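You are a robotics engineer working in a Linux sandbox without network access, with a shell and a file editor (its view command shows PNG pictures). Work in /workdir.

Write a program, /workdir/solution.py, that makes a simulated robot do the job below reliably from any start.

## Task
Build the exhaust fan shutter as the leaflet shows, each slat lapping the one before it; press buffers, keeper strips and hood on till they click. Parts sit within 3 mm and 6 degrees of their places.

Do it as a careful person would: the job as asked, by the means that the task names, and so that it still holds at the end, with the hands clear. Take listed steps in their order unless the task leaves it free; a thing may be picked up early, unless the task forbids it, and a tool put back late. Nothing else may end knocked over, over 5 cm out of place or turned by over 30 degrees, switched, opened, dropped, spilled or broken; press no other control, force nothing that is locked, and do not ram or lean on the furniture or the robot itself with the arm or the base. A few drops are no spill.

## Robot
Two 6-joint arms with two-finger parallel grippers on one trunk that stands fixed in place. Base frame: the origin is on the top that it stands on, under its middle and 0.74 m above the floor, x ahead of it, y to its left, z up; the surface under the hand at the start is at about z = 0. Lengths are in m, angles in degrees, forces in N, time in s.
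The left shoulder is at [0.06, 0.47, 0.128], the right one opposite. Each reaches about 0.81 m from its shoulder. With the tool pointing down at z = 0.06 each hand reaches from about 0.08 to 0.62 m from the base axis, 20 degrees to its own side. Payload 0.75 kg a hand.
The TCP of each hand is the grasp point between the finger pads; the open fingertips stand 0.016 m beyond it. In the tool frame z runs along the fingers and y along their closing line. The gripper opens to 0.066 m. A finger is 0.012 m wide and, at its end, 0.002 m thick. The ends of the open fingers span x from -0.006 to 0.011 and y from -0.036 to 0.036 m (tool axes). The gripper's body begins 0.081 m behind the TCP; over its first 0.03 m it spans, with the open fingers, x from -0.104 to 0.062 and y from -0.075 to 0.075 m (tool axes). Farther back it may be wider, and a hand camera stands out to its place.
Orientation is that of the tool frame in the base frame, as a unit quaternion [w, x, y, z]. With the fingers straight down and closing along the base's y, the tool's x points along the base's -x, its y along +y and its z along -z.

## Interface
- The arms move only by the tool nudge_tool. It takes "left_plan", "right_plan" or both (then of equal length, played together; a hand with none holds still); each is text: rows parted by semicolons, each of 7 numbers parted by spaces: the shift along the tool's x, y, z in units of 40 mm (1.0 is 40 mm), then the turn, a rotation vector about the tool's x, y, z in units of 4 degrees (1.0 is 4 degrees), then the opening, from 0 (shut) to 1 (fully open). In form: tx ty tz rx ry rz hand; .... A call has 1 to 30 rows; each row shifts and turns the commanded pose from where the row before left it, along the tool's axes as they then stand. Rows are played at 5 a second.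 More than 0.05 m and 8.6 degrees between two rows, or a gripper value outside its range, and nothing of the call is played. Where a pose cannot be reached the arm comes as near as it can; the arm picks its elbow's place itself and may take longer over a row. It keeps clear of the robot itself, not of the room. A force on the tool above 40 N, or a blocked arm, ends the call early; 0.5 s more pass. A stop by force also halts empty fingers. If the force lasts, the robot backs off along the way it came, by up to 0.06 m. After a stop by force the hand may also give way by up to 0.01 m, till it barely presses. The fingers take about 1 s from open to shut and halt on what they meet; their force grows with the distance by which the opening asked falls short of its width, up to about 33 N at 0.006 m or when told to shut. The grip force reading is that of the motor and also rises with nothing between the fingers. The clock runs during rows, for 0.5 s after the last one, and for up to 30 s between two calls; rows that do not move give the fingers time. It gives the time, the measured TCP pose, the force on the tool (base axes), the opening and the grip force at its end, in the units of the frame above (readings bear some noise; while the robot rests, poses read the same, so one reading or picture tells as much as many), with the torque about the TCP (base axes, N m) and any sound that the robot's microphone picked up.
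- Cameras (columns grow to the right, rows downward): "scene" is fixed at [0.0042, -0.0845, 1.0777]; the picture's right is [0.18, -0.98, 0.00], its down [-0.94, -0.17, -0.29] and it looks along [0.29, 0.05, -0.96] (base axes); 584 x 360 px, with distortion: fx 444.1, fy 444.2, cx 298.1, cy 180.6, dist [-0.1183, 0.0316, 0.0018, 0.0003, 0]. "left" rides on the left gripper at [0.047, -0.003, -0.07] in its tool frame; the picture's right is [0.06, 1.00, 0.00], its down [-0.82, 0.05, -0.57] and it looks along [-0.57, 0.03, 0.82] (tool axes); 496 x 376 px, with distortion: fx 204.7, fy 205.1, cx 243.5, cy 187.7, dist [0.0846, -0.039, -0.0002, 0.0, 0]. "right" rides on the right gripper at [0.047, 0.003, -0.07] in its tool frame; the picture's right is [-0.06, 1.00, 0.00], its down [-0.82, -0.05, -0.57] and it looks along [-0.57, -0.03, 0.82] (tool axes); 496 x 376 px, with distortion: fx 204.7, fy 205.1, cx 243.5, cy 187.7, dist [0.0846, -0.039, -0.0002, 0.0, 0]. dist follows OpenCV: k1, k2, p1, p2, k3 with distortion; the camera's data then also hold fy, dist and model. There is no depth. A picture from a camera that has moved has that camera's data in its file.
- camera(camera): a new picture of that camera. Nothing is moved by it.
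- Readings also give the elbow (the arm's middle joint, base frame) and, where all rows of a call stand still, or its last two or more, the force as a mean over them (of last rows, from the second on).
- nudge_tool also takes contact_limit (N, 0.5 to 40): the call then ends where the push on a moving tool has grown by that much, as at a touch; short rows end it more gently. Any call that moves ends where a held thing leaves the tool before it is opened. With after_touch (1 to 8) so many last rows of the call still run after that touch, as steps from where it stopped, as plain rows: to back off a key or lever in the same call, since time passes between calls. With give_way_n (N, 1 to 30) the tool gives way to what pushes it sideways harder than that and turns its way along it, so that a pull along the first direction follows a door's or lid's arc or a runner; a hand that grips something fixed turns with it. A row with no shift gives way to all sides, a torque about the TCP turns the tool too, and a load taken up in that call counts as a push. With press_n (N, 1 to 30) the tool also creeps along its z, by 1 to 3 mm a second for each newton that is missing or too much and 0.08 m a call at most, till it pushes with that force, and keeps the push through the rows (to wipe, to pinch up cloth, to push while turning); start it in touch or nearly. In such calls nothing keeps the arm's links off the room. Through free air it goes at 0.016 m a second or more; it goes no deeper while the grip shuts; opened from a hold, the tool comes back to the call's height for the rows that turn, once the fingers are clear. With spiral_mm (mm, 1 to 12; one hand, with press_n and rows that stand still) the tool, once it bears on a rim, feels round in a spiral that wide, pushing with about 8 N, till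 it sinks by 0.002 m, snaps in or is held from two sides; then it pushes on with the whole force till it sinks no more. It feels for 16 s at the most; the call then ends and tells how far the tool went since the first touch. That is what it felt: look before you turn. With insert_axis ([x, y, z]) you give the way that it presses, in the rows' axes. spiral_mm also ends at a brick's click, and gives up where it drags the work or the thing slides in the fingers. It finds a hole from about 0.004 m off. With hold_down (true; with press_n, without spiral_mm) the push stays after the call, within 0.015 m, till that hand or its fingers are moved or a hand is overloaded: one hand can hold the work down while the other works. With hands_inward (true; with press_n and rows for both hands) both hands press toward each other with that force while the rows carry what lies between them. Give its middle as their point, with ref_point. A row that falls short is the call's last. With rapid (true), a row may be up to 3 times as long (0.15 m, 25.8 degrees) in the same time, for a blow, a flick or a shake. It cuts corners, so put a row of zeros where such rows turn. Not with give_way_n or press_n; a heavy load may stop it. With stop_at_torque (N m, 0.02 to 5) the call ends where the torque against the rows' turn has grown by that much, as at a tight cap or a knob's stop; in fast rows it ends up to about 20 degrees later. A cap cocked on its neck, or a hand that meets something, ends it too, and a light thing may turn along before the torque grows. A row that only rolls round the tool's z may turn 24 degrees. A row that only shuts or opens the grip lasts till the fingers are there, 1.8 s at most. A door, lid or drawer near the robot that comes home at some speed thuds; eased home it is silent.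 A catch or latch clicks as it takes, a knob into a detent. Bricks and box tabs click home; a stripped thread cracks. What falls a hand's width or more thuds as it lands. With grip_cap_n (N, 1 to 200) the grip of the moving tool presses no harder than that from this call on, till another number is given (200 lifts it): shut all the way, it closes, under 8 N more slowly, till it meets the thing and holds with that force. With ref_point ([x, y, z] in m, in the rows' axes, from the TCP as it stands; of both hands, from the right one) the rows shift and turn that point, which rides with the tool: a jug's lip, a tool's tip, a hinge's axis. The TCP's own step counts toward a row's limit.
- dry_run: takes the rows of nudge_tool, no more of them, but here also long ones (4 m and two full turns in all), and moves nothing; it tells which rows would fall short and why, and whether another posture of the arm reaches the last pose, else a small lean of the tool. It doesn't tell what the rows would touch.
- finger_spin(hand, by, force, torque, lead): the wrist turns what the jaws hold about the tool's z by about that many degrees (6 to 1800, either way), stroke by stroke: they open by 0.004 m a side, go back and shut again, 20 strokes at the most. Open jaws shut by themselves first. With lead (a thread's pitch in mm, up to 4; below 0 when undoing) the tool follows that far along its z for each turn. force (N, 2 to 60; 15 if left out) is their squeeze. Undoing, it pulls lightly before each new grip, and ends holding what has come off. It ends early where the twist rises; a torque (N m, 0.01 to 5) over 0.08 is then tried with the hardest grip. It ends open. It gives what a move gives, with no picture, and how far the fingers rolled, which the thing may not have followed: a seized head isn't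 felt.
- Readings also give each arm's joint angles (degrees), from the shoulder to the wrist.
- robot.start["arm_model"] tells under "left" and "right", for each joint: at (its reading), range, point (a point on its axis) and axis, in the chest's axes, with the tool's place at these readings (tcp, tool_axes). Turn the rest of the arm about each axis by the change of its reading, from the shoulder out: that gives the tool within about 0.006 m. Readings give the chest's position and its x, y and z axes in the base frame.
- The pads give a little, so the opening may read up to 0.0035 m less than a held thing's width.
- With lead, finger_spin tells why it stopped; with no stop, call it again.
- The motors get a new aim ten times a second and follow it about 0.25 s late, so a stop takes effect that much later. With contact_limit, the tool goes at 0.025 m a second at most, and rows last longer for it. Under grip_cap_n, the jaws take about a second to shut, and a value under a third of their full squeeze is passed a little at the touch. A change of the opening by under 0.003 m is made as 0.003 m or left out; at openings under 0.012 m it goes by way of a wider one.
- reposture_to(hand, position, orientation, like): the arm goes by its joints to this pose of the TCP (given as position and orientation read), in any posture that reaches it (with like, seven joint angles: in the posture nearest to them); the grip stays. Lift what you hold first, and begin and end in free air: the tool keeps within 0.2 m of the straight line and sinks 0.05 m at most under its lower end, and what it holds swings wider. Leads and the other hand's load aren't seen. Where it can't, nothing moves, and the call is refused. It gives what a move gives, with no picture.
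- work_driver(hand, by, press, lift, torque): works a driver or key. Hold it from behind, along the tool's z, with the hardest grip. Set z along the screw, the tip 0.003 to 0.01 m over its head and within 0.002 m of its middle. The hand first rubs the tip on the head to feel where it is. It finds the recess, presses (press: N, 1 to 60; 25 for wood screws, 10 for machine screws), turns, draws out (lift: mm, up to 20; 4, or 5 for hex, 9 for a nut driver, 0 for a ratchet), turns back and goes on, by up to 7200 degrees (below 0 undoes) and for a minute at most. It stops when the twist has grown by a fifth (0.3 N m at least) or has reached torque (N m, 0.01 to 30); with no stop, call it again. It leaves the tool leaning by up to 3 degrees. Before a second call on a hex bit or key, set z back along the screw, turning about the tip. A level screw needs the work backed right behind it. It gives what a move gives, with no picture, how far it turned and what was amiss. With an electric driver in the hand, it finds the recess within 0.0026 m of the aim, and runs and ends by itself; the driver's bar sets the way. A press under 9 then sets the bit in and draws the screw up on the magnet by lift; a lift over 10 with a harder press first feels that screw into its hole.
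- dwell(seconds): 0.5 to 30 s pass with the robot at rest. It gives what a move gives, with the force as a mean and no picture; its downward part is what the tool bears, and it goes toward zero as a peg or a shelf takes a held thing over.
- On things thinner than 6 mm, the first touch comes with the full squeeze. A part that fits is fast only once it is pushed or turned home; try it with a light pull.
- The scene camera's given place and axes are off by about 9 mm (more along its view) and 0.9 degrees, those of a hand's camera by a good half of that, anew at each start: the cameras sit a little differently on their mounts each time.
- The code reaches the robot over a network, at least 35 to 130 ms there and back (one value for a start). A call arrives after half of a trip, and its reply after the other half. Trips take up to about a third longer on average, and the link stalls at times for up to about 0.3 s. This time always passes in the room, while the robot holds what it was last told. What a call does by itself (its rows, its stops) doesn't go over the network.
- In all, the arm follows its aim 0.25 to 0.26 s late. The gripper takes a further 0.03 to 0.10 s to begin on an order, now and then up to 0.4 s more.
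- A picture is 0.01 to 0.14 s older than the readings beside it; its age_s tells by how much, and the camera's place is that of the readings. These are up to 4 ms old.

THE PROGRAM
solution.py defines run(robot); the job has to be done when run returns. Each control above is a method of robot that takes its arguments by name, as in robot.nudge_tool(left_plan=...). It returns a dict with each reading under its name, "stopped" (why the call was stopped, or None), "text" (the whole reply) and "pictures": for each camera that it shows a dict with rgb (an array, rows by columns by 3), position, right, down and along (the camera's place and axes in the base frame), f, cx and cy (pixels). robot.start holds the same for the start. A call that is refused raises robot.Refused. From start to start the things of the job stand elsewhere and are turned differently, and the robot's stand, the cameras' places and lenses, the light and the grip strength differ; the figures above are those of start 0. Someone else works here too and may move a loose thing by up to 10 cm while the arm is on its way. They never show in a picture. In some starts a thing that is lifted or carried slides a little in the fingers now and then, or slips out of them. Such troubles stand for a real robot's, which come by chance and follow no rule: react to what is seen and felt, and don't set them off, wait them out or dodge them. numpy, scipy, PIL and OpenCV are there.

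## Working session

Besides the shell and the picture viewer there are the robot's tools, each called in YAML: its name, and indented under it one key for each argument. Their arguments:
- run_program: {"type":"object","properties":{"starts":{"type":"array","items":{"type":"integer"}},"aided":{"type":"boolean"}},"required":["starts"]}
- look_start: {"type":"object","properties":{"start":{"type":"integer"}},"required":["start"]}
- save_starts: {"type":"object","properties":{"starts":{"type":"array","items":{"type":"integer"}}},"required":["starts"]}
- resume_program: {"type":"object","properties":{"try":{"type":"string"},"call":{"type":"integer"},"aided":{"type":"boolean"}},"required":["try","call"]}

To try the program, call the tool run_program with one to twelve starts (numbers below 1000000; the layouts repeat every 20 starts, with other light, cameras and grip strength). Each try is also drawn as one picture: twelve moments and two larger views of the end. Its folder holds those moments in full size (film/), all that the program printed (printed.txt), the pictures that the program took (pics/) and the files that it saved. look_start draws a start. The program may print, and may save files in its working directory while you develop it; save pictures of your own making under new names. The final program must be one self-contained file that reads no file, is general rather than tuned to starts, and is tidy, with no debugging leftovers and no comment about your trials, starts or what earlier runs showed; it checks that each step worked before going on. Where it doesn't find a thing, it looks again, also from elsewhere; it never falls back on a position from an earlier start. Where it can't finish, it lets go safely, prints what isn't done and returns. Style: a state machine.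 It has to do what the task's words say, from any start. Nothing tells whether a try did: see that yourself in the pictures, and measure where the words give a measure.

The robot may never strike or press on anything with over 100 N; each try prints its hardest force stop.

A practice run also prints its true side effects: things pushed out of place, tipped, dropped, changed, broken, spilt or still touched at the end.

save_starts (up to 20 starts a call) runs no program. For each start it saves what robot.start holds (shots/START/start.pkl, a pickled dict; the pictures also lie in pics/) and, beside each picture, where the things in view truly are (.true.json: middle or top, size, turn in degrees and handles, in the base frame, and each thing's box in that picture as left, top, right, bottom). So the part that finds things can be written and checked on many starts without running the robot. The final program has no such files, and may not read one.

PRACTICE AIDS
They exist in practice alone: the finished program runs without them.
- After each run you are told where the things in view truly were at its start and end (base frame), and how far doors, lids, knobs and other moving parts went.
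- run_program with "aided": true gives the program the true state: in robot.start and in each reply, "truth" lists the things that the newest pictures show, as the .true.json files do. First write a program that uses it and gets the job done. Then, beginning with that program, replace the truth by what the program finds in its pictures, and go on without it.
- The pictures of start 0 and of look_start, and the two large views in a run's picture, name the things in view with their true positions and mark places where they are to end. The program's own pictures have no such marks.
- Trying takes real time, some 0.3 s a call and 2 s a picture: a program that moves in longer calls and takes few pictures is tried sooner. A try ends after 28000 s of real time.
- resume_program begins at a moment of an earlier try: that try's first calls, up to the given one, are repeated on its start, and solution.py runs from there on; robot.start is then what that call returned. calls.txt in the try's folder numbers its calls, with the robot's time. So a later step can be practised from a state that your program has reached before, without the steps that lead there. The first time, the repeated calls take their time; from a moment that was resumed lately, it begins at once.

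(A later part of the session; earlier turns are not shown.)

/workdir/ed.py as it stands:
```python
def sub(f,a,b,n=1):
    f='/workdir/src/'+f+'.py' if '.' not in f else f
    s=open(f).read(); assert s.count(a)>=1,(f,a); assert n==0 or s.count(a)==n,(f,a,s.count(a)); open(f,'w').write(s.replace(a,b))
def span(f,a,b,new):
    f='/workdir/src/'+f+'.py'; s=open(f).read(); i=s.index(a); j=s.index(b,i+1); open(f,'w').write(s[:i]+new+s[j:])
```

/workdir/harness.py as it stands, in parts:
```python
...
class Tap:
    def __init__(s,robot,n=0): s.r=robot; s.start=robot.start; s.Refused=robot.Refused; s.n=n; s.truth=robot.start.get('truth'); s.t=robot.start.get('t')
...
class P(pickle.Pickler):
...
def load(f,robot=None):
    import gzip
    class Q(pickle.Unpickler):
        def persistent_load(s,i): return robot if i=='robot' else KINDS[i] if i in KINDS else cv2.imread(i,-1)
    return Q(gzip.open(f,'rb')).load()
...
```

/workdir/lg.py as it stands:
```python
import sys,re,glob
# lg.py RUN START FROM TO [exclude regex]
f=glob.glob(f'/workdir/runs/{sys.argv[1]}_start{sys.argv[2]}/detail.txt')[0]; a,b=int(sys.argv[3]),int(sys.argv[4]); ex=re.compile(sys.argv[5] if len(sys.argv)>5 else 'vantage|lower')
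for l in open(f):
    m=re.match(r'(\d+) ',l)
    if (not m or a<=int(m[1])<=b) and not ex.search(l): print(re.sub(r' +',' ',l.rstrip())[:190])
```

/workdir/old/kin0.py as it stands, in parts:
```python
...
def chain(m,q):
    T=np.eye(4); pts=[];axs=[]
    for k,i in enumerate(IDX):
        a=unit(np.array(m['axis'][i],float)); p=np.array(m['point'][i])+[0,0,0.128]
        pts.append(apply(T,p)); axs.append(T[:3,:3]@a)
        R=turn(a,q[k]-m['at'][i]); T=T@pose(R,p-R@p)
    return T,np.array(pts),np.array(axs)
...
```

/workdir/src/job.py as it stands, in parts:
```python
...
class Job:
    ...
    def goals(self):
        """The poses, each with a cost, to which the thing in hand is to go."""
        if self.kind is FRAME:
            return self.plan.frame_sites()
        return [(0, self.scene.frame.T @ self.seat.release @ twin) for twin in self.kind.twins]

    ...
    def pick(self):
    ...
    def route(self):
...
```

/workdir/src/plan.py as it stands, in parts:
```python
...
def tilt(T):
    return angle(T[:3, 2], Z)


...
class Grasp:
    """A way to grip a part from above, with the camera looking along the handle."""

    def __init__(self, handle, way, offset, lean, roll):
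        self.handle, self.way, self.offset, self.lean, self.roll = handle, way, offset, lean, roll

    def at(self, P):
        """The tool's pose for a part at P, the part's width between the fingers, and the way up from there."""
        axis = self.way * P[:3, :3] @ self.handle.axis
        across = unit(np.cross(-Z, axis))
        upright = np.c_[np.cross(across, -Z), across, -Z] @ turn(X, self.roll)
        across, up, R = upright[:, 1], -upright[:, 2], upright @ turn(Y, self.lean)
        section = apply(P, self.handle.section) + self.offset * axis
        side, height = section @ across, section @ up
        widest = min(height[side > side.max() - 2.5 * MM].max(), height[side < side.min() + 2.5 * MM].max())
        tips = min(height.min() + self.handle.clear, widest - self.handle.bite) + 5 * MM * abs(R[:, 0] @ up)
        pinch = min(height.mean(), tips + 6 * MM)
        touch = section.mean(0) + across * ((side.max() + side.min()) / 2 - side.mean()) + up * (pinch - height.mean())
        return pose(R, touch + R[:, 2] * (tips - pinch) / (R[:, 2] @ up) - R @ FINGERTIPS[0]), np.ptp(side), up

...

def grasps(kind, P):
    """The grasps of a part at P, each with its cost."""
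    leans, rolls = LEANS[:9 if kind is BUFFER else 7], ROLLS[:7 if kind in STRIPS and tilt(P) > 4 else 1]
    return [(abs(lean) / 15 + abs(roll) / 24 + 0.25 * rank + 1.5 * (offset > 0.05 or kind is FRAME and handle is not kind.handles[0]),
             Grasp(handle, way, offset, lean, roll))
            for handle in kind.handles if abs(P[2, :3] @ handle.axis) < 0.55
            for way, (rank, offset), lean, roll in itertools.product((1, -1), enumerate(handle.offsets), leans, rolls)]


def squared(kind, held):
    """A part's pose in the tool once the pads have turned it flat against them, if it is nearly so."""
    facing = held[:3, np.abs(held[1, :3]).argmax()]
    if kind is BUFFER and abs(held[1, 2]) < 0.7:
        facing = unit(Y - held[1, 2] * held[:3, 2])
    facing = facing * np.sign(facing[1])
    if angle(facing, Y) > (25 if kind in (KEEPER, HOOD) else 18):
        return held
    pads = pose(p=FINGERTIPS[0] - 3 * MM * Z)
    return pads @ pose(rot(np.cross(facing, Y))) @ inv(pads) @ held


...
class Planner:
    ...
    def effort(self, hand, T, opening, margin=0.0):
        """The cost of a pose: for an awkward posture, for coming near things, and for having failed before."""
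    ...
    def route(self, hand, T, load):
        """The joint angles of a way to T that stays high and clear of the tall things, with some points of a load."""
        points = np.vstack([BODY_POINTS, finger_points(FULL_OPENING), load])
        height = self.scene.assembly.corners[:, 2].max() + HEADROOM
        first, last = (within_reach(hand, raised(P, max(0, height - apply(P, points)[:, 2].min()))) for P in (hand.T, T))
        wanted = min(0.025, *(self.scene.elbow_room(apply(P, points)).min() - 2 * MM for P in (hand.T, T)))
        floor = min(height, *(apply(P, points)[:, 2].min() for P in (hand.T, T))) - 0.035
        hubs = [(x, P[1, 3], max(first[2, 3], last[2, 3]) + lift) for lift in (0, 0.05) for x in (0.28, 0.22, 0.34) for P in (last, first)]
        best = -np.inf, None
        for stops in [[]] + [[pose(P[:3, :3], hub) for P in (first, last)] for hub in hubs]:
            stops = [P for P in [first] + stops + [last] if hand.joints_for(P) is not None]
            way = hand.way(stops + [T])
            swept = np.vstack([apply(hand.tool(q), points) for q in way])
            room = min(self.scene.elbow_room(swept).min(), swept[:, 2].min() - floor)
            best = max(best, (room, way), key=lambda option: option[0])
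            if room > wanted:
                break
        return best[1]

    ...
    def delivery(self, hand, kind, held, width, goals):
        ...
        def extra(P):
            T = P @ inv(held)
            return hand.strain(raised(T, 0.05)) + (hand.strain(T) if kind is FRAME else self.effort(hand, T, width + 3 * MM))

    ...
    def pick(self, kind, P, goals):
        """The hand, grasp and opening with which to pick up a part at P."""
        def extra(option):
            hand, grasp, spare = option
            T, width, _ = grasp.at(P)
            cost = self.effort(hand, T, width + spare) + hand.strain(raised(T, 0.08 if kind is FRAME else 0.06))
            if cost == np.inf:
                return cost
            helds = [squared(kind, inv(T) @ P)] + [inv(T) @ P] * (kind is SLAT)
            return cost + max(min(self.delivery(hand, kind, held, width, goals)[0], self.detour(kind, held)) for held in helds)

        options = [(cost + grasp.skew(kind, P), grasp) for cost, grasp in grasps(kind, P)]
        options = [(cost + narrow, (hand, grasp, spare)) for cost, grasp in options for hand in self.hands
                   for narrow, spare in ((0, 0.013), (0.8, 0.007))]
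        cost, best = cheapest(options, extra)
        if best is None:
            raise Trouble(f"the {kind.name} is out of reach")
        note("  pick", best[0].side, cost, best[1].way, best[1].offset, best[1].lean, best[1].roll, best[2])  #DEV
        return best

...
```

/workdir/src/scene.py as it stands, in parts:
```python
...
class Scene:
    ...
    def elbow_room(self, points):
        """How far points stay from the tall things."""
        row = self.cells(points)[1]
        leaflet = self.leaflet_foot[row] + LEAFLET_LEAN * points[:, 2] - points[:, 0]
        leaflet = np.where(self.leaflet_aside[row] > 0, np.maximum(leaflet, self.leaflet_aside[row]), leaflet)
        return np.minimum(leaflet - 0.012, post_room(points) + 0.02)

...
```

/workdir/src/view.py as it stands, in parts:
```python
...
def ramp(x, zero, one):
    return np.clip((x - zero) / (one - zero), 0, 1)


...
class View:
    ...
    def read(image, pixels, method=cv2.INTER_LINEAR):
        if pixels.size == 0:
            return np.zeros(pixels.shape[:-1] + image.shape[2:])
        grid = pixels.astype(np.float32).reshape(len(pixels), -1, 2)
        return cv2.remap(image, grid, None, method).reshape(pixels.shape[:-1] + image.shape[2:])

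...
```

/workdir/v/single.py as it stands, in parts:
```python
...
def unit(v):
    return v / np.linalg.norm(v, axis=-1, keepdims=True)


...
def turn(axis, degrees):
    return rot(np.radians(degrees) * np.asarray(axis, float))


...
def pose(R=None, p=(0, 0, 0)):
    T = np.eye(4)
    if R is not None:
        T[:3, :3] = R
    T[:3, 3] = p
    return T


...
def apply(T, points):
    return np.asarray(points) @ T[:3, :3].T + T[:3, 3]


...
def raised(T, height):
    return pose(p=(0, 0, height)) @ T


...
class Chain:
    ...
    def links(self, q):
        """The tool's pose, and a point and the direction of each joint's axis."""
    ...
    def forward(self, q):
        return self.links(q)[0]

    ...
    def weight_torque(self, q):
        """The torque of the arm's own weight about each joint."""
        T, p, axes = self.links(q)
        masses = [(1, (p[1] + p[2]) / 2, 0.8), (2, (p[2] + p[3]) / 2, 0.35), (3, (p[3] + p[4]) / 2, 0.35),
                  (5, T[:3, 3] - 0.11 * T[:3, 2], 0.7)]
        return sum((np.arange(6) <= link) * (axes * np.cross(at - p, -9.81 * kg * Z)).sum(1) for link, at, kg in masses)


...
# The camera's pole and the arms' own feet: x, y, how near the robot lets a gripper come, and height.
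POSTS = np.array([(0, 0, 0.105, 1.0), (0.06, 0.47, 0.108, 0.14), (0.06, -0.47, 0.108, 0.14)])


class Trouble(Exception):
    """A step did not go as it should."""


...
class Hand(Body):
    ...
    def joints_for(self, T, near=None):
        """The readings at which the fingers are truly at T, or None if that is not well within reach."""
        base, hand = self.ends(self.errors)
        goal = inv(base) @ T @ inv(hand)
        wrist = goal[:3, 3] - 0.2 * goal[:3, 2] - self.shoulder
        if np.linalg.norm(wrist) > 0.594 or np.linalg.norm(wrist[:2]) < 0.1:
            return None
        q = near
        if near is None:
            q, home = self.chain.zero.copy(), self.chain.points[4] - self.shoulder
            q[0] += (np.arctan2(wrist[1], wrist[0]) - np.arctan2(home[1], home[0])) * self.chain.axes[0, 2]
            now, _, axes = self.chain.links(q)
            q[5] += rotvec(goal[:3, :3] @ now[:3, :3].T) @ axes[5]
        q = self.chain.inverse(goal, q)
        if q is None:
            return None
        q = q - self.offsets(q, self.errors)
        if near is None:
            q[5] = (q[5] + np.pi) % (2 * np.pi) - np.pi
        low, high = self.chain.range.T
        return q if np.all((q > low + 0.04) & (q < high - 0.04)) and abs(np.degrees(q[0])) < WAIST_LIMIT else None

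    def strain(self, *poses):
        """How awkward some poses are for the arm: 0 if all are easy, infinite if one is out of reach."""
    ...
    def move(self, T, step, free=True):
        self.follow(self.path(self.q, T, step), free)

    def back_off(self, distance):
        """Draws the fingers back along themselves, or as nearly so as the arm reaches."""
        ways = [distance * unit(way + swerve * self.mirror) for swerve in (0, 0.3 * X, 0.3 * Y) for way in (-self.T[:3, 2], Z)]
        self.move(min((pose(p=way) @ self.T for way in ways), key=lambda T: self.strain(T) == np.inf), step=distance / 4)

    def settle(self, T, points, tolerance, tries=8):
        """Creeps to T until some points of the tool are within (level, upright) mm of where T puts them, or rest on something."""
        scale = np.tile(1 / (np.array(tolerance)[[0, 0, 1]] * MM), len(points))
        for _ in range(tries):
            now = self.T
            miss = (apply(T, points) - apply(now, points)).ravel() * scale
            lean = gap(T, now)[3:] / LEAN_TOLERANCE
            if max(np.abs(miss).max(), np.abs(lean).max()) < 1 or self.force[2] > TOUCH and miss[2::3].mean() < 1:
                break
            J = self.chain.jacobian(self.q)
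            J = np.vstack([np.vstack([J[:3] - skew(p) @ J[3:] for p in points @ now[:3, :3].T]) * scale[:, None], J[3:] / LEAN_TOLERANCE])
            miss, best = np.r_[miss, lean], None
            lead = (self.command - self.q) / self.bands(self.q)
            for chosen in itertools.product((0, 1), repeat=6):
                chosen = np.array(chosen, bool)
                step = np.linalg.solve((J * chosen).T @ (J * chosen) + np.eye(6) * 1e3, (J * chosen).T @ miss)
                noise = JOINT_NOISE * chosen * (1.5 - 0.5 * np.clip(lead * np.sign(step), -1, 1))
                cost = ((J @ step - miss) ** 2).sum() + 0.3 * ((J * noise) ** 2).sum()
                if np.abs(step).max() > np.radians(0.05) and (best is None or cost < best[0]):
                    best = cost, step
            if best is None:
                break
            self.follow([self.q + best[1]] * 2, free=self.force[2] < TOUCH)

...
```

View /workdir/runs/030_start9/film.png

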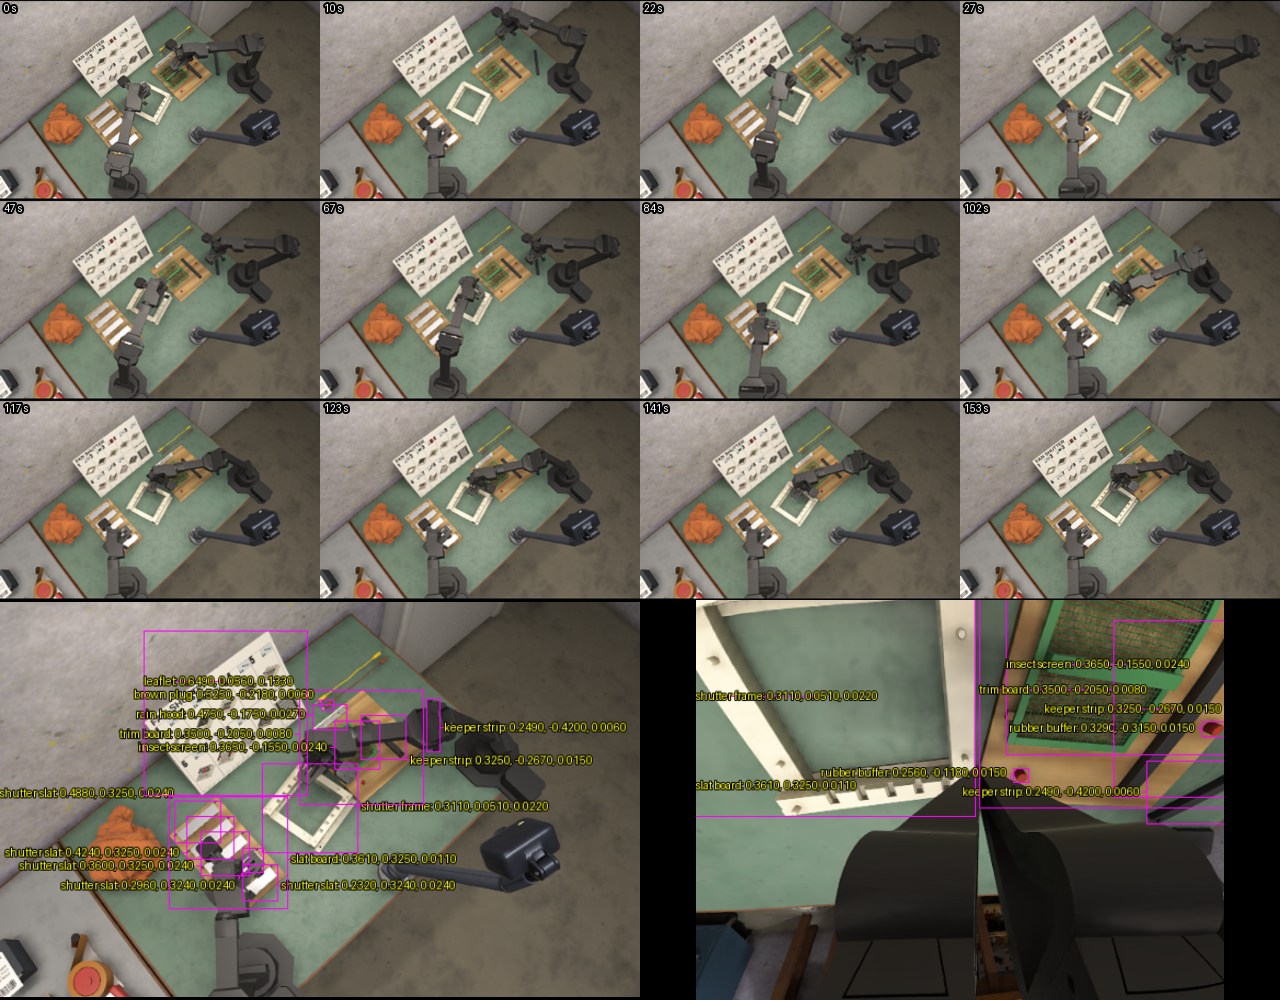

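```bash
cd /workdir && cat > t30.py <<'E'
import pickle,numpy as np,glob,re
for d in sorted(glob.glob('runs/02[3-9]_start*')+glob.glob('runs/030_start*')):
    try: m={n:(k,o) for n,k,o in pickle.load(open(d+'/moves.pkl','rb'))}
    except Exception: continue
    L=open(d+'/detail.txt').read().split('\n'); kind=None
    for l in L:
        s=re.match(r'(\d+) STATE (\w+) (\w+)',l)
        if s: kind=s[3]
        g=re.match(r'(\d+) +grip',l)
        if g and kind=='frame':
            n=int(g[1])
            if n+1 not in m: continue
            k,o=m[n+1]; side=list(k)[0][:-5]; a=m[n][1]
            print(d[5:],n,side,'dz %.0f'%(1e3*(o[side+'_position'][2]-a[side+'_position'][2])),'F',o[side+'_wrist_force'],o[side+'_torque'],'q',o[side+'_joint angles'],'dq',(np.array(o[side+'_joint angles'])-a[side+'_joint angles']).round(1)[[1,3,5]])
E
python t30.py; grep -l "was blocked" runs/*/detail.txt
```

```text
024_start0 61 left dz 47 F [0.9, 0.3, -7.4] [0.42, 0.04, 0.01] q [47.4, 15.8, 0.0, 99.9, 0.6, 68.4, -128.0] dq [-4.2 -3.6  9.3]
024_start10 63 left dz 45 F [1.6, -0.1, -7.9] [0.42, -0.1, -0.01] q [50.2, 27.5, 0.0, 80.7, 0.9, 70.0, -133.3] dq [-3.3 -3.6  8.1]
024_start12 69 left dz 50 F [0.0, -0.1, -8.3] [0.43, -0.03, 0.01] q [52.3, 24.5, 0.0, 85.7, -0.6, 71.5, -134.4] dq [-3.6 -4.3  9.1]
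024_start14 62 left dz 49 F [0.4, -1.6, -8.4] [0.44, -0.07, 0.04] q [58.7, 19.5, 0.0, 93.5, -1.8, 69.8, 58.2] dq [-3.8 -4.2  8.9]
024_start18 65 left dz 44 F [-0.3, -0.5, -9.5] [0.43, -0.06, 0.02] q [43.6, 21.6, 0.0, 90.9, 3.5, 70.8, -141.0] dq [-3.4 -3.7  8.8]
024_start3 66 left dz 48 F [0.8, -0.8, -8.5] [0.32, 0.25, 0.04] q [65.1, 7.8, 0.0, 111.2, 0.8, 64.0, 89.9] dq [-5.  -3.8 10.4]
025_start0 62 left dz 46 F [-0.4, -0.8, -8.4] [0.45, 0.07, 0.02] q [47.5, 15.4, 0.0, 100.2, 0.7, 67.9, -127.8] dq [-4.2 -3.6  9.3]
025_start0 296 left dz 47 F [0.7, -0.1, -9.2] [-0.52, -0.25, 0.02] q [51.6, 19.6, 0.0, 93.3, 0.9, 70.3, 78.4] dq [-3.8 -3.8  8.6]
025_start10 133 left dz 45 F [0.2, 0.2, -8.5] [0.41, -0.07, 0.02] q [58.1, 13.7, 0.0, 102.7, 1.3, 62.9, -126.6] dq [-4.  -3.9 10.2]
025_start12 64 left dz 44 F [1.0, -0.4, -8.3] [0.44, -0.04, -0.02] q [52.3, 25.4, 0.0, 85.4, -0.9, 72.2, -134.0] dq [-3.1 -3.9  8.8]
025_start14 89 right dz 37 F [3.3, 5.8, -8.0] [-0.11, -0.56, 0.01] q [59.1, 50.0, 0.0, 42.8, -4.6, 87.1, 143.5] dq [-0.1 -6.9  8.9]
025_start14 137 left dz 47 F [1.2, -1.8, -7.8] [0.04, -0.53, 0.0] q [54.2, 36.0, 0.0, 66.1, -0.9, 78.3, -36.6] dq [-2.5 -4.8  8.3]
025_start14 330 left dz 49 F [0.8, -1.6, -8.3] [-0.58, -0.16, 0.0] q [52.7, 28.7, 0.0, 78.4, -0.6, 73.6, 57.8] dq [-3.  -4.7  8.4]
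025_start17 89 left dz 44 F [0.8, -0.8, -8.3] [-0.13, 0.43, -0.04] q [62.0, 27.2, 0.0, 82.7, -3.0, 70.4, -20.7] dq [-3.1 -3.7  8.6]
025_start18 62 left dz 46 F [0.5, -0.7, -8.9] [0.47, -0.09, -0.02] q [43.7, 21.0, 0.0, 91.3, 3.2, 70.9, -140.9] dq [-3.9 -3.2  8.7]
025_start3 62 left dz 48 F [0.3, -0.4, -8.4] [0.36, 0.31, 0.01] q [64.7, 7.9, 0.0, 111.4, 1.0, 64.0, 89.2] dq [-4.8 -3.9 10.7]
026_start0 60 left dz 47 F [-0.7, -0.7, -7.8] [0.42, 0.03, 0.0] q [47.3, 15.9, 0.0, 99.4, 0.9, 69.0, -128.2] dq [-4.  -3.9  9.5]
026_start10 62 left dz 44 F [0.3, 0.5, -9.0] [0.43, -0.03, -0.01] q [50.3, 27.5, 0.0, 81.0, 1.1, 70.6, -133.1] dq [-3.2 -3.7  8.4]
026_start12 64 left dz 44 F [1.0, -0.9, -8.4] [0.41, -0.02, -0.01] q [51.9, 25.9, 0.0, 84.5, -0.4, 73.4, -134.7] dq [-3.2 -3.7  8.7]
026_start14 60 left dz 47 F [0.9, -0.9, -9.5] [0.39, -0.01, 0.02] q [59.2, 18.3, 0.0, 96.0, -1.6, 68.1, -121.4] dq [-3.9 -3.9  9.3]
026_start17 60 left dz 46 F [0.1, -0.8, -8.5] [-0.1, 0.47, 0.02] q [70.2, 23.2, 0.0, 88.2, -3.0, 68.3, -16.6] dq [-3.6 -3.8  8.7]
026_start18 62 left dz 46 F [-0.1, 0.3, -7.8] [0.49, -0.11, -0.04] q [42.8, 21.3, 0.0, 90.9, 3.6, 69.1, 38.5] dq [-3.8 -3.7  8.8]
026_start4 60 left dz 48 F [0.0, -1.0, -10.0] [0.42, 0.01, -0.01] q [58.2, 9.5, 0.0, 108.2, 3.3, 64.1, -120.0] dq [-4.9 -3.6  9.8]
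029_start1 66 left dz 48 F [0.9, -1.8, -8.5] [0.5, -0.09, 0.0] q [61.9, 19.1, 0.0, 95.2, -6.3, 67.9, -128.4] dq [-4.  -3.7  8.9]
029_start2 59 right dz 45 F [1.0, 0.3, -7.7] [-0.42, -0.07, 0.02] q [67.7, 22.3, 0.0, 90.1, -12.4, 63.0, -115.0] dq [-4.  -3.2  8.6]
029_start3 64 left dz 48 F [0.7, -0.6, -7.3] [0.39, 0.21, -0.01] q [62.9, 7.3, 0.0, 111.6, 0.8, 62.6, -92.0] dq [-5.1 -3.8 10.2]
029_start5 62 left dz 44 F [0.8, -0.5, -8.8] [0.4, -0.08, 0.0] q [51.6, 27.8, 0.0, 81.0, 0.2, 72.1, -138.8] dq [-2.9 -4.   9. ]
029_start6 61 left dz 45 F [0.3, 0.0, -7.0] [-0.05, -0.59, -0.05] q [55.3, 35.6, 0.0, 67.5, -2.3, 75.9, 148.0] dq [-2.2 -5.   8.7]
029_start7 63 left dz 45 F [1.4, 0.0, -7.1] [-0.27, -0.49, -0.02] q [54.2, 33.5, 0.0, 70.6, 2.5, 71.1, 134.5] dq [-2.9 -3.9  7.9]
029_start8 62 left dz 47 F [0.8, -1.5, -7.7] [-0.04, -0.5, 0.02] q [50.5, 38.4, 0.0, 61.2, 4.7, 78.0, 144.1] dq [-2.4 -4.8  7.9]
030_start0 60 left dz 47 F [0.2, -0.9, -8.2] [0.44, 0.04, -0.04] q [47.6, 15.8, 0.0, 99.4, 0.2, 69.1, -127.6] dq [-4.1 -3.7  9.5]
030_start10 117 left dz 44 F [0.9, -0.2, -8.8] [0.4, -0.06, 0.01] q [59.0, 21.3, 0.0, 91.2, 1.0, 65.1, -129.9] dq [-3.5 -3.7  8.8]
030_start11 62 left dz 47 F [0.3, -0.9, -7.2] [0.4, 0.02, 0.0] q [57.8, 8.6, 0.0, 110.0, 0.9, 61.4, -114.9] dq [-4.9 -3.6  9.8]
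030_start13 63 left dz 45 F [0.5, -0.2, -8.1] [0.1, 0.46, 0.0] q [57.4, 20.6, 0.0, 92.9, -2.8, 71.0, 127.5] dq [-3.4 -4.   9.5]
030_start15 63 left dz 46 F [1.2, -1.2, -7.9] [0.4, -0.02, -0.02] q [48.6, 16.9, 0.0, 98.4, -2.3, 66.7, 53.4] dq [-3.9 -4.   9.7]
030_start15 100 left dz 55 F [0.7, -0.8, -1.1] [-0.03, -0.01, 0.05] q [48.5, 15.7, 0.0, 98.6, -2.0, 67.6, 53.3] dq [-4.9 -4.1  9.1]
030_start15 135 left dz 46 F [0.6, 0.1, -7.5] [0.44, 0.0, 0.01] q [48.8, 15.3, 0.0, 100.8, -1.8, 67.4, -127.3] dq [-4.1 -3.6  9.5]
030_start16 63 left dz 44 F [0.8, -0.5, -8.6] [0.42, 0.06, 0.0] q [43.5, 28.8, 0.0, 79.7, -1.3, 75.5, -134.8] dq [-2.9 -3.9  8.5]
030_start19 60 left dz 47 F [0.5, -0.2, -9.0] [-0.54, -0.07, 0.02] q [63.4, 36.1, 0.0, 66.5, -0.2, 78.3, 61.4] dq [-2.5 -4.8  8.2]
030_start9 61 right dz 28 F [2.9, 4.4, -8.9] [-0.4, -0.21, 0.0] q [54.9, 44.4, 0.0, 54.2, 3.8, 85.1, -145.8] dq [ 0.  -5.5  8.4]
runs/024_start18/detail.txt
runs/025_start14/detail.txt
runs/029_start8/detail.txt
runs/030_start9/detail.txt
```

```bash
cd /workdir && cat > t30.py <<'E'
from harness import *
import glob,re
job,_=load('runs/030_start11/ck/0297_pick.pkl'); H={h.side:h for h in job.hands}
out=[]
for d in sorted(glob.glob('runs/02[3-9]_start*')+glob.glob('runs/030_start*')):
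    try: m={n:(k,o) for n,k,o in pickle.load(open(d+'/moves.pkl','rb'))}
    except Exception: continue
    L=open(d+'/detail.txt').read().split('\n'); kind=None
    for l in L:
        s=re.match(r'(\d+) STATE (\w+) (\w+)',l)
        if s: kind=s[3]
        g=re.match(r'(\d+) +grip',l)
        if g and kind=='frame':
            n=int(g[1])
            if n+1 not in m: continue
            k,o=m[n+1]; side=list(k)[0][:-5]; a=m[n][1]; h=H[side]; q=np.radians(o[side+'_joint angles'])[JOINTS]
            T=h.chain.forward(q); t=np.array(o[side+'_torque']); off=unit(np.array([t[1],-t[0],0]))*0.085
            com=T[:3,3]+off; _,p,ax=h.chain.links(q); lever=abs(ax[1]@np.cross(com-p[1],Z))
            w=abs(h.chain.weight_torque(q)[1])
            out.append((round(w+6.5*lever,2),round(w,2),round(lever,3),d[5:],side,round(1e3*(o[side+'_position'][2]-a[side+'_position'][2])),o[side+'_joint angles'][1],(np.array(o[side+'_joint angles'])-a[side+'_joint angles']).round(1)[1]))
for o in sorted(out)[-16:]: print(*o)
E
python t30.py; grep -h "was blocked" runs/*/detail.txt | grep PRINT | cut -c1-120
```

```text
9.54 6.05 0.536 029_start2 right 45 22.3 -4.0
9.56 6.2 0.518 024_start12 left 50 24.5 -3.6
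9.58 6.24 0.515 025_start12 left 44 25.4 -3.1
9.59 6.42 0.488 025_start17 left 44 27.2 -3.1
9.64 6.28 0.517 026_start12 left 44 25.9 -3.2
9.91 6.48 0.528 029_start5 left 44 27.8 -2.9
9.92 7.02 0.446 029_start7 left 45 33.5 -2.9
9.96 6.5 0.533 024_start10 left 45 27.5 -3.3
9.97 7.15 0.434 030_start19 left 47 36.1 -2.5
9.99 6.48 0.54 026_start10 left 44 27.5 -3.2
9.99 6.52 0.534 030_start16 left 44 28.8 -2.9
10.15 7.13 0.465 029_start6 left 45 35.6 -2.2
10.22 7.15 0.472 025_start14 left 47 36.0 -2.5
10.46 7.36 0.478 029_start8 left 47 38.4 -2.4
11.38 7.64 0.575 030_start9 right 28 44.4 0.0
11.5 7.99 0.539 025_start14 right 37 50.0 -0.1
145 PRINT hood, find: the left arm was stopped: stopped in row 5 (left hand): the arm was blocked; the commanded pose is
92 PRINT frame, set_down: the right arm was stopped: stopped in row 7 (right hand): the arm was blocked; the commanded p
579 PRINT hood, hand_over: the left arm was stopped: stopped in row 2 (left hand): the arm was blocked (hand on the othe
64 PRINT frame, set_down: the right arm was stopped: stopped in row 7 (right hand): the arm was blocked; the commanded p
```

```bash
cd /workdir && python - <<'E'
from ed import *
sub('hand','''POSTS = np.array([(0, 0, 0.105, 1.0), (0.06, 0.47, 0.108, 0.14), (0.06, -0.47, 0.108, 0.14)])
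''','''POSTS = np.array([(0, 0, 0.105, 1.0), (0.06, 0.47, 0.108, 0.14), (0.06, -0.47, 0.108, 0.14)])
# Points of a gripper, in the tool's axes, and how far the robot keeps each from that arm's foot.
GUARD = np.array([(2, -35, 7, 125), (2, 35, 7, 125), (0, -40, -62, 149), (0, 40, -62, 149), (-19, 0, -159, 194)]) * MM
FOOT_TOP = 0.041
FRAME_WEIGHT = 6.5
''')
sub('hand','''        return q if np.all((q > low + 0.04) & (q < high - 0.04)) and abs(np.degrees(q[0])) < WAIST_LIMIT else None
''','''        allowed = np.all((q > low + 0.04) & (q < high - 0.04)) and abs(np.degrees(q[0])) < WAIST_LIMIT
        return q if allowed and (q[2] < 2 or self.foot_room(q) > 0) else None

    def foot_room(self, q):
        """How far the gripper stays outside the room that the robot keeps round this arm's foot."""
        points = apply(self.chain.forward(q), GUARD[:, :3])
        level = np.linalg.norm((points - self.shoulder)[:, :2], axis=1)
        return (np.hypot(level, np.maximum(points[:, 2] - FOOT_TOP, 0)) - GUARD[:, 3]).min()

    def burden(self, T, P):
        """The cost of bearing the frame at P with the tool at T: far out, the shoulder is too weak for it."""
        q = self.joints_for(T)
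        if q is None:
            return np.inf
        _, points, axes = self.chain.links(q)
        return 8 * ramp(abs(self.chain.weight_torque(q)[1] - axes[1] @ np.cross(P[:3, 3] - points[1], FRAME_WEIGHT * Z)), 10, 11.2)
''')
span('hand','    def back_off','    def settle','''    def back_off(self, distance):
        """Draws the fingers back along themselves, or as nearly so as the arm reaches."""
        inward = unit((self.shoulder - self.T[:3, 3]) * (1, 1, 0))
        for swerve in (0, 0.3 * X, 0.3 * Y * self.mirror, 0.5 * inward, -0.5 * inward, 1.5 * inward):
            for way in (-self.T[:3, 2], Z):
                T = pose(p=distance * unit(way + swerve)) @ self.T
                if self.strain(T) < np.inf:
                    return self.move(T, step=distance / 4)

''')
sub('plan','''            room = min(self.scene.elbow_room(swept).min(), swept[:, 2].min() - floor)
''','''            room = min(self.scene.elbow_room(swept).min(), swept[:, 2].min() - floor, min(map(hand.foot_room, way)) + wanted + 2 * MM)
''')
sub('plan','''(hand.strain(T) if kind is FRAME else self.effort(hand, T, width + 3 * MM))''','''(hand.strain(T) + hand.burden(T, P) if kind is FRAME else self.effort(hand, T, width + 3 * MM))''')
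sub('plan','''            cost = self.effort(hand, T, width + spare) + hand.strain(raised(T, 0.08 if kind is FRAME else 0.06))
''','''            cost = self.effort(hand, T, width + spare) + hand.strain(raised(T, 0.08 if kind is FRAME else 0.06))
            cost += hand.burden(T, P) if kind is FRAME else 0
''')
sub('plan','''    def __init__(self, handle, way, offset, lean, roll):
        self.handle, self.way, self.offset, self.lean, self.roll = handle, way, offset, lean, roll
''','''    def __init__(self, handle, way, offset, lean, roll, swivel):
        self.handle, self.way, self.offset, self.lean, self.roll, self.swivel = handle, way, offset, lean, roll, swivel
''')
sub('plan','''        across = unit(np.cross(-Z, axis))
        upright''','''        across = turn(Z, self.swivel) @ unit(np.cross(-Z, axis))
        upright''')
span('plan','def grasps','def squared','''def grasps(kind, P):
    """The grasps of a part at P, each with its cost."""
    leans, rolls = LEANS[:9 if kind is BUFFER else 7], ROLLS[:7 if kind in STRIPS and tilt(P) > 4 else 1]
    swivels = (0, 16, -16) if kind is BUFFER and 45 < tilt(P) < 135 else (0,)
    return [(abs(lean) / 15 + abs(roll) / 24 + abs(swivel) / 3 + 0.25 * rank
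             + 1.5 * (offset > 0.05 or kind is FRAME and handle is not kind.handles[0]), Grasp(handle, way, offset, lean, roll, swivel))
            for handle in kind.handles if abs(P[2, :3] @ handle.axis) < 0.55
            for way, (rank, offset), lean, roll, swivel in itertools.product((1, -1), enumerate(handle.offsets), leans, rolls, swivels)]


''')
sub('plan','best[1].roll, best[2])','best[1].roll, best[1].swivel, best[2])')
E
cat > t31.py <<'E'
from harness import *
job,_=load('runs/030_start11/ck/0297_pick.pkl'); job.plan.failed=[]
t=time.time(); hand,g,spare=job.plan.pick(job.kind,job.part.T,job.goals()); print(time.time()-t)
T,w,up=g.at(job.part.T); print(T,hand.foot_room(hand.joints_for(T)),job.part.T)
above = pose(p=up * (np.ptp(job.kind.corners @ job.part.T[:3, :3].T @ up) + 2 * MM))
way=job.plan.route(hand,raised(above@T,0.02),np.zeros((0,3))); print(np.round([hand.foot_room(q)*1e3 for q in way]))
job,_=load('runs/030_start9/ck/0046_pick.pkl'); job.plan.failed=[]
t=time.time(); hand,g,spare=job.plan.pick(job.kind,job.part.T,job.goals()); print(time.time()-t)
E
python t31.py
```

```text
   pick right 21.2 -1 -0.0025 35 0 0 0.013
2.4903907775878906
[[-0.63 -0.64 -0.44  0.21]
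 [-0.53  0.77 -0.37 -0.43]
 [ 0.57  0.   -0.82  0.01]
 [ 0.    0.    0.    1.  ]] 0.0023921129296493315 [[-0.03  0.64 -0.77  0.2 ]
 [-0.03 -0.77 -0.64 -0.44]
 [-1.   -0.    0.04  0.  ]
 [ 0.    0.    0.    1.  ]]
[ 1.  3.  3.  3.  3.  4.  5.  6.  7.  9. 11. 13. 15. 18. 17. 15. 14. 12. 12. 12.  8.  4.  3.]
   pick left 2.17 1 0 10 0 0 0.013
2.1538949012756348
```

```bash
cd /workdir && python lg.py 030 15 640 760 'vantage|lower' | head -70
```

```text
641 examine slat 0.752 90 0.906 [84, 84, 83, 60, 55, 52] at [235, 316, 24] -93 0 true [233, 318, 24] -93 0
641 sight slat W0.92 m0.92 w0.86 c0.99 s0.1 n286 [ 0.1 0.1 0.2 0.1 0.7 -0.2]
641 sight slat W0.76 m0.78 w0.63 c0.86 s0.1 n302 [-0.1 -0.2 -0. 0.3 -0.5 0.3]
641 check [[-53.9, -229.7, -8.2], [96.6, -389.5, -8.1]] 3.99 False
641 STATE pick slat 6 t=1228.5 real=2149
641 pick left 0.0145 -1 0.028 0 0 0.013
643 sight slat W0.89 m0.90 w0.81 c0.97 s0.8 n385 [ 0.4 0.2 -0.1 -0.2 -0.2 -0.1]
649 grip 36 36.8
651 held W0.86 m0.84 w0.74 c1.00 s0.4 n403 [-0. -0.1 0. -0.3 -1.2 -0.4]
651 STATE route slat 6 t=1243.2 real=2166
651 route 0.364 12.1
651 STATE insert slat 6 t=1243.2 real=2167
654 DROP ('slat', 6) 0.86 [0.29 0.05 0.09]
654 PRINT slat, insert: dropped on purpose
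654 STATE recover slat 6 t=1251.0 real=2176
656 STATE find slat 6 t=1254.0 real=2179
658 sight frame W0.90 m0.90 w0.82 c0.99 s0.6 n452 [0. 0.4 0.1 0.1 0. 0.1]
658 changes [(0.32, [0.275, 0.116], np.float64(66.0)), (0.32, [0.353, 0.017], np.float64(84.0)), (0.31, [0.323, 0.128], np.float64(132.0)), (0.29, [0.248, 0.149], np.float64(12.0))]
658 leads [(0.82, [0.5, 0.302]), (0.65, [0.485, -0.184]), (0.49, [0.206, -0.283]), (0.4, [0.557, 0.215]), (0.39, [0.554, -0.043]), (0.35, [0.5, -0.373])]
661 examine slat 0.325 66 0.23 [28, 24, 21, 21, 20, 18] at [287, 114, 4] -109 46 true [271, 108, 33] -179 4
663 examine slat 0.323 84 0.643 [54, 33, 19, 18, 0, -35] at [363, 20, 8] -91 7 true [271, 52, 33] -179 4
665 examine slat 0.586 0 0.878 [94, 84, 66, 0, 0] at [310, -53, 14] -2 175 true [271, 52, 33] -179 4
667 examine slat 1 -2.17 0.341 [43, 14, 2, 1, -26, -29] at [310, -43, 4] 2 166 true [271, 52, 33] -179 4
669 examine slat 0.751 90 0.755 [76, 76, 63, 55, 46] at [491, 302, 23] -93 1 true [488, 306, 24] -93 0
672 examine slat 0.789 90 0.861 [81, 81, 81, 62, 52, 48] at [491, 303, 24] -93 1 true [488, 306, 24] -93 0
672 sight slat W0.90 m0.89 w0.82 c0.99 s0.4 n281 [-0.1 0. 1. 0.7 1.2 -0. ]
672 sight slat W0.78 m0.78 w0.63 c0.92 s0.3 n266 [ 0.1 -0.2 -0.5 0.5 -1.4 0.2]
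672 check [[-309.6, -213.9, -8.7], [-159.8, -373.5, -8.5]] 3.92 False
672 STATE pick slat 6 t=1305.6 real=2250
672 pick left 0.0628 -1 0.028 0 0 0.013
674 sight slat W0.89 m0.89 w0.81 c0.98 s1.2 n384 [ 0.3 0. -0.2 -0.4 -0.6 0.2]
680 grip 36 36.8
682 held W0.81 m0.81 w0.66 c0.95 s0.4 n401 [ 0. -0.5 0.5 -0.1 0.3 -0.4]
682 STATE route slat 6 t=1320.2 real=2272
682 route 0.0998 12
682 STATE insert slat 6 t=1320.2 real=2272
684 held W0.86 m0.87 w0.75 c0.96 s0.1 n400 [ 0. 0.1 -0.1 -0.1 0.2 -0.1]
684 sight frame W0.88 m0.88 w0.75 c1.00 s0.5 n265 [ 0.2 -0.3 0. -0. 0. 0.1]
684 off [[-1.5, -1.2, 31.6], [-1.5, -1.0, 33.2]]
687 held W0.82 m0.82 w0.67 c0.95 s0.2 n401 [ 0.1 -0. 0.1 0.1 -0. 0. ]
687 sight frame W0.82 m0.86 w0.55 c1.00 s0.4 n281 [ 0. 0.1 -0.1 0. -0.1 0. ]
687 off [[-0.2, 0.3, 8.7], [-0.2, 0.1, 9.0]]
691 held W0.85 m0.83 w0.77 c0.96 s0.2 n401 [-0.1 0. -0.3 -0.2 -0.2 0. ]
691 sight frame W0.83 m0.87 w0.61 c1.00 s0.3 n282 [-0.2 0.1 -0.1 0. -0. 0. ]
691 off [[0.6, -0.2, -0.2], [0.6, -0.3, -1.2]]
691 STATE release slat 6 t=1333.7 real=2303
694 STATE check slat 6 t=1339.1 real=2319
696 sight frame W0.92 m0.92 w0.85 c1.00 s0.6 n471 [ 0.4 -0.2 -0.2 -0.1 -0. 0. ]
696 seated W0.70 m0.74 w0.39 c1.00 s2.2 n258 [-0.3 0.1 -1.2 1.9 0.7 0.1]
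696 check [[0.3, -0.2, -0.7], [0.4, -0.5, -2.7]] 2.06 False
696 STATE next_part slat 7 t=1341.3 real=2324
698 sight frame W0.89 m0.89 w0.81 c1.00 s0.5 n436 [-0.2 0.1 -0.2 0. 0.1 -0.1]
698 STATE find slat 7 t=1343.9 real=2329
698 leads [(0.65, [0.485, -0.184]), (0.49, [0.206, -0.283]), (0.38, [0.554, -0.04]), (0.36, [0.557, 0.212]), (0.35, [0.5, -0.373])]
702 examine slat 0.676 90 0.467 [54, 47, 47, 38, 20] at [485, -198, 14] -91 32 true [272, 24, 33] -179 4
704 examine slat 0.499 84 0.526 [52, 45, 44, 40, 33, 32] at [484, -199, 17] -94 62 true [272, 24, 33] -179 4
706 examine slat 0.309 66 0.108 [12, 12, 6, 6, -4] at [223, -255, 8] -112 155 true [272, 24, 33] -179 4
708 PRINT slat, find: not found
708 STATE recover slat 7 t=1376.4 real=2382
710 STATE survey slat 7 t=1379.7 real=2385
731 STATE find slat 7 t=1410.0 real=2427
734 sight frame W0.89 m0.89 w0.79 c1.00 s0.4 n442 [ 0.1 0. 0.2 0. -0. 0. ]
734 changes []
734 leads [(0.73, [0.488, -0.184]), (0.51, [0.203, -0.286]), (0.36, [0.488, -0.223]), (0.35, [0.551, 0.068])]
738 examine slat 0.666 90 0.498 [55, 51, 44, 44, 42] at [485, -198, 15] -91 33 true [272, 24, 33] -179 4
740 examine slat 0.509 84 0.584 [54, 43, 43, 36, 33, 32] at [483, -199, 22] -94 62 true [272, 24, 33] -179 4
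742 examine slat 0.319 66 0.164 [32, 31, 26, 16, 8] at [260, -275, -83] 73 34 true [272, 24, 33] -179 4
744 examine slat 0.652 90 0.486 [53, 47, 44, 33, 21] at [487, -198, 10] -93 32 true [272, 24, 33] -179 4
746 examine slat 0.51 84 0.378 [46, 41, 37, 35, 30, 25] at [484, -195, 17] -92 60 true [272, 24, 33] -179 4
749 PRINT slat, find: not found
```

```bash
cd /workdir && ls runs/030_start15/dbg | grep -E '^06(3|5|6)|^073' ; cat sh.py; python sh.py 030_start15 2 0.6 '063*sight' '0658*changes' '0661*' '0663*'
```

```text
0634_212_sight.jpg
0634_212_sight.pkl
0634_213_seated.jpg
0634_213_seated.pkl
0636_214_sight.jpg
0636_214_sight.pkl
0639_215_examine.jpg
0639_215_examine.pkl
0651_220_held.jpg
0651_220_held.pkl
0658_221_sight.jpg
0658_221_sight.pkl
0658_222_changes.jpg
0658_222_changes.pkl
0661_223_examine.jpg
0661_223_examine.pkl
0663_224_examine.jpg
0663_224_examine.pkl
0665_225_examine.jpg
0665_225_examine.pkl
0667_226_examine.jpg
0667_226_examine.pkl
0669_227_examine.jpg
0669_227_examine.pkl
0734_245_sight.jpg
0734_245_sight.pkl
0734_246_changes.jpg
0734_246_changes.pkl
0738_247_examine.jpg
0738_247_examine.pkl
import sys,glob,cv2,numpy as np
from dev import sheet
run=sys.argv[1]; cols=int(sys.argv[2]); sc=float(sys.argv[3])
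ims=[]
for p in sys.argv[4:]:
    for f in sorted(glob.glob(f'/workdir/runs/{run}*/{p}*.jpg')+glob.glob(f'/workdir/runs/{run}*/{p}*.png')+glob.glob(f'/workdir/runs/{run}*/dbg/{p}*.jpg')):
        im=cv2.imread(f)[:,:,::-1]; im=cv2.resize(im,None,fx=sc,fy=sc,interpolation=cv2.INTER_AREA if sc<1 else cv2.INTER_CUBIC).copy()
        cv2.putText(im,f.split('/')[-1][:-4],(3,14),0,0.5,(255,255,0),1,cv2.LINE_AA); ims.append(im)
sheet(ims,cols); print(len(ims))
5
```

View /workdir/v/m.png

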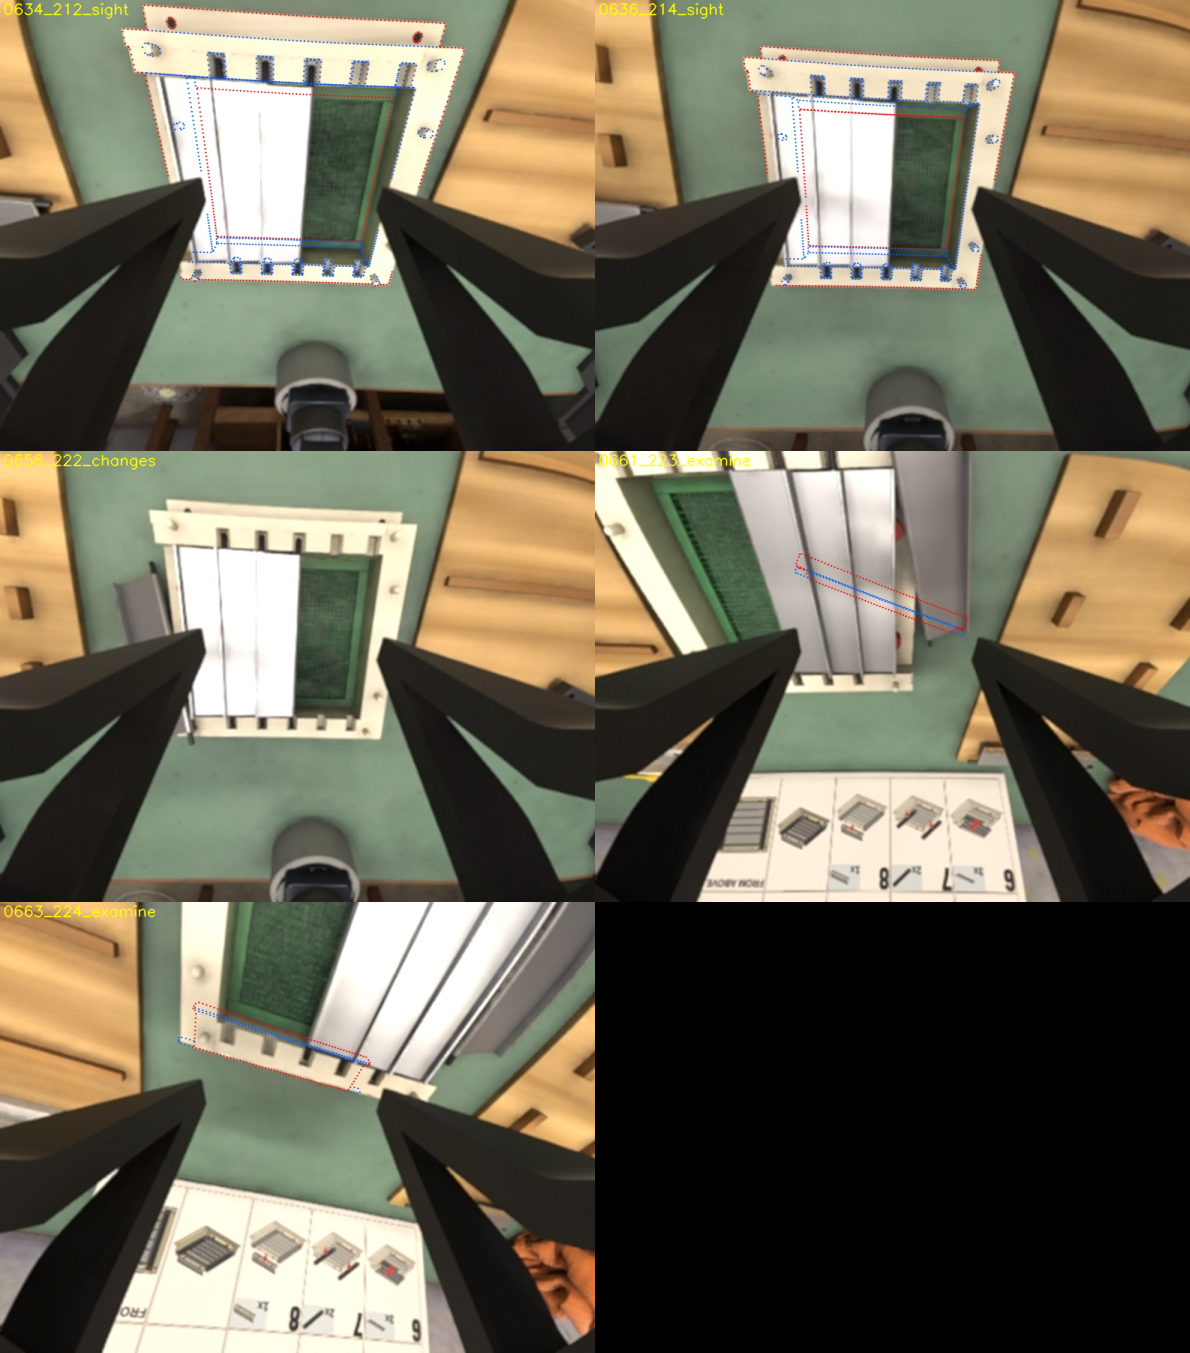

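```bash
cd /workdir && python lg.py 030 19 570 640 'vantage|lower' | head -50;  ls runs/030_start19/dbg | grep -E '^05(7|8)' | grep jpg; python sh.py 030_start19 2 0.6 '0581*changes' '058[3-9]*examine'
```

```text
572 grip 36 37.5
574 held W0.90 m0.91 w0.80 c1.00 s1.1 n443 [ 0.7 -0.5 1.1 -1.6 -0.4 2.1]
574 STATE route slat 7 t=1044.6 real=1829
574 route 0.581 12.5
574 STATE insert slat 7 t=1044.6 real=1829
577 DROP ('slat', 7) 0.44 [0.28 0.1 0.1 ]
577 PRINT slat, insert: dropped on purpose
577 STATE recover slat 7 t=1049.3 real=1836
579 STATE find slat 7 t=1052.2 real=1839
582 sight frame W0.85 m0.87 w0.66 c0.99 s0.5 n423 [ 0.1 0.1 0.1 0. -0.1 -0.1]
582 changes []
582 leads [(0.31, [0.521, -0.13]), (0.31, [0.491, -0.343]), (0.29, [0.263, -0.262]), (0.27, [0.485, -0.262])]
584 examine slat 1 -165 0.419 [49, 49, 45, 45, 40] at [257, 111, 67] 1 11 true [279, 110, 33] -179 4
586 examine slat 1 -165 0.31 [47, 45, 40, 35, 24, 23] at [256, 110, 64] 0 6 true [279, 110, 33] -179 4
589 examine slat 0.518 90 0.539 [57, 52, 38, 37, 28] at [472, -184, 23] 89 136 true [281, 27, 33] -179 4
591 examine slat 0.725 90 0.399 [40, 34, 31, 30, 30, 28] at [471, -184, 23] 89 115 true [281, 27, 33] -179 4
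595 examine slat 0.361 0 0.46 [50, 43, 31, 23, 21] at [265, -259, 17] 0 149 true [281, 27, 33] -179 4
597 examine slat 0.358 174 0.218 [38, 34, 27, 25, 20, 11] at [263, -263, 18] -4 132 true [281, 27, 33] -179 4
597 PRINT slat, find: not found
597 STATE recover slat 7 t=1104.3 real=1919
599 STATE survey slat 7 t=1109.9 real=1925
620 STATE find slat 7 t=1139.7 real=1969
622 sight frame W0.85 m0.88 w0.69 c0.98 s0.4 n427 [ 0.1 0.1 -0.1 0. -0.1 0. ]
622 changes []
622 leads [(0.81, [0.476, -0.178]), (0.49, [0.485, -0.154]), (0.42, [0.26, -0.256]), (0.35, [0.479, -0.223]), (0.35, [0.545, 0.053]), (0.3, [0.305, -0.259]), (0.3, [0.497, -0.19])]
625 examine slat 0.667 90 0.474 [55, 48, 44, 38, 20] at [475, -184, 12] -89 32 true [281, 27, 33] -179 4
627 examine slat 0.525 90 0.589 [61, 46, 43, 40, 39, 30] at [470, -183, 2] -92 61 true [281, 27, 33] -179 4
629 examine slat 0.572 90 0.462 [50, 37, 30, 29, 26, 23] at [468, -184, -2] -92 71 true [281, 27, 33] -179 4
631 examine slat 0.632 90 0.626 [66, 63, 55, 54, 26] at [477, -183, 2] -91 36 true [281, 27, 33] -179 4
633 examine slat 0.564 90 0.464 [56, 48, 37, 23, 12, 7] at [473, -182, -2] -90 53 true [281, 27, 33] -179 4
635 examine slat 0.474 90 0.316 [39, 28, 25, 21, 12, -6] at [470, -175, 4] -93 64 true [281, 27, 33] -179 4
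637 examine slat 0.359 0 0.522 [55, 53, 41, 33, 24] at [263, -257, 10] 0 148 true [281, 27, 33] -179 4
639 examine slat 0.292 174 0.369 [35, 35, 35, 33, 28, 13] at [264, -262, 9] -4 129 true [281, 27, 33] -179 4
0574_196_held.jpg
0582_197_sight.jpg
0582_198_changes.jpg
0584_199_examine.jpg
0586_200_examine.jpg
0589_201_examine.jpg
3
```

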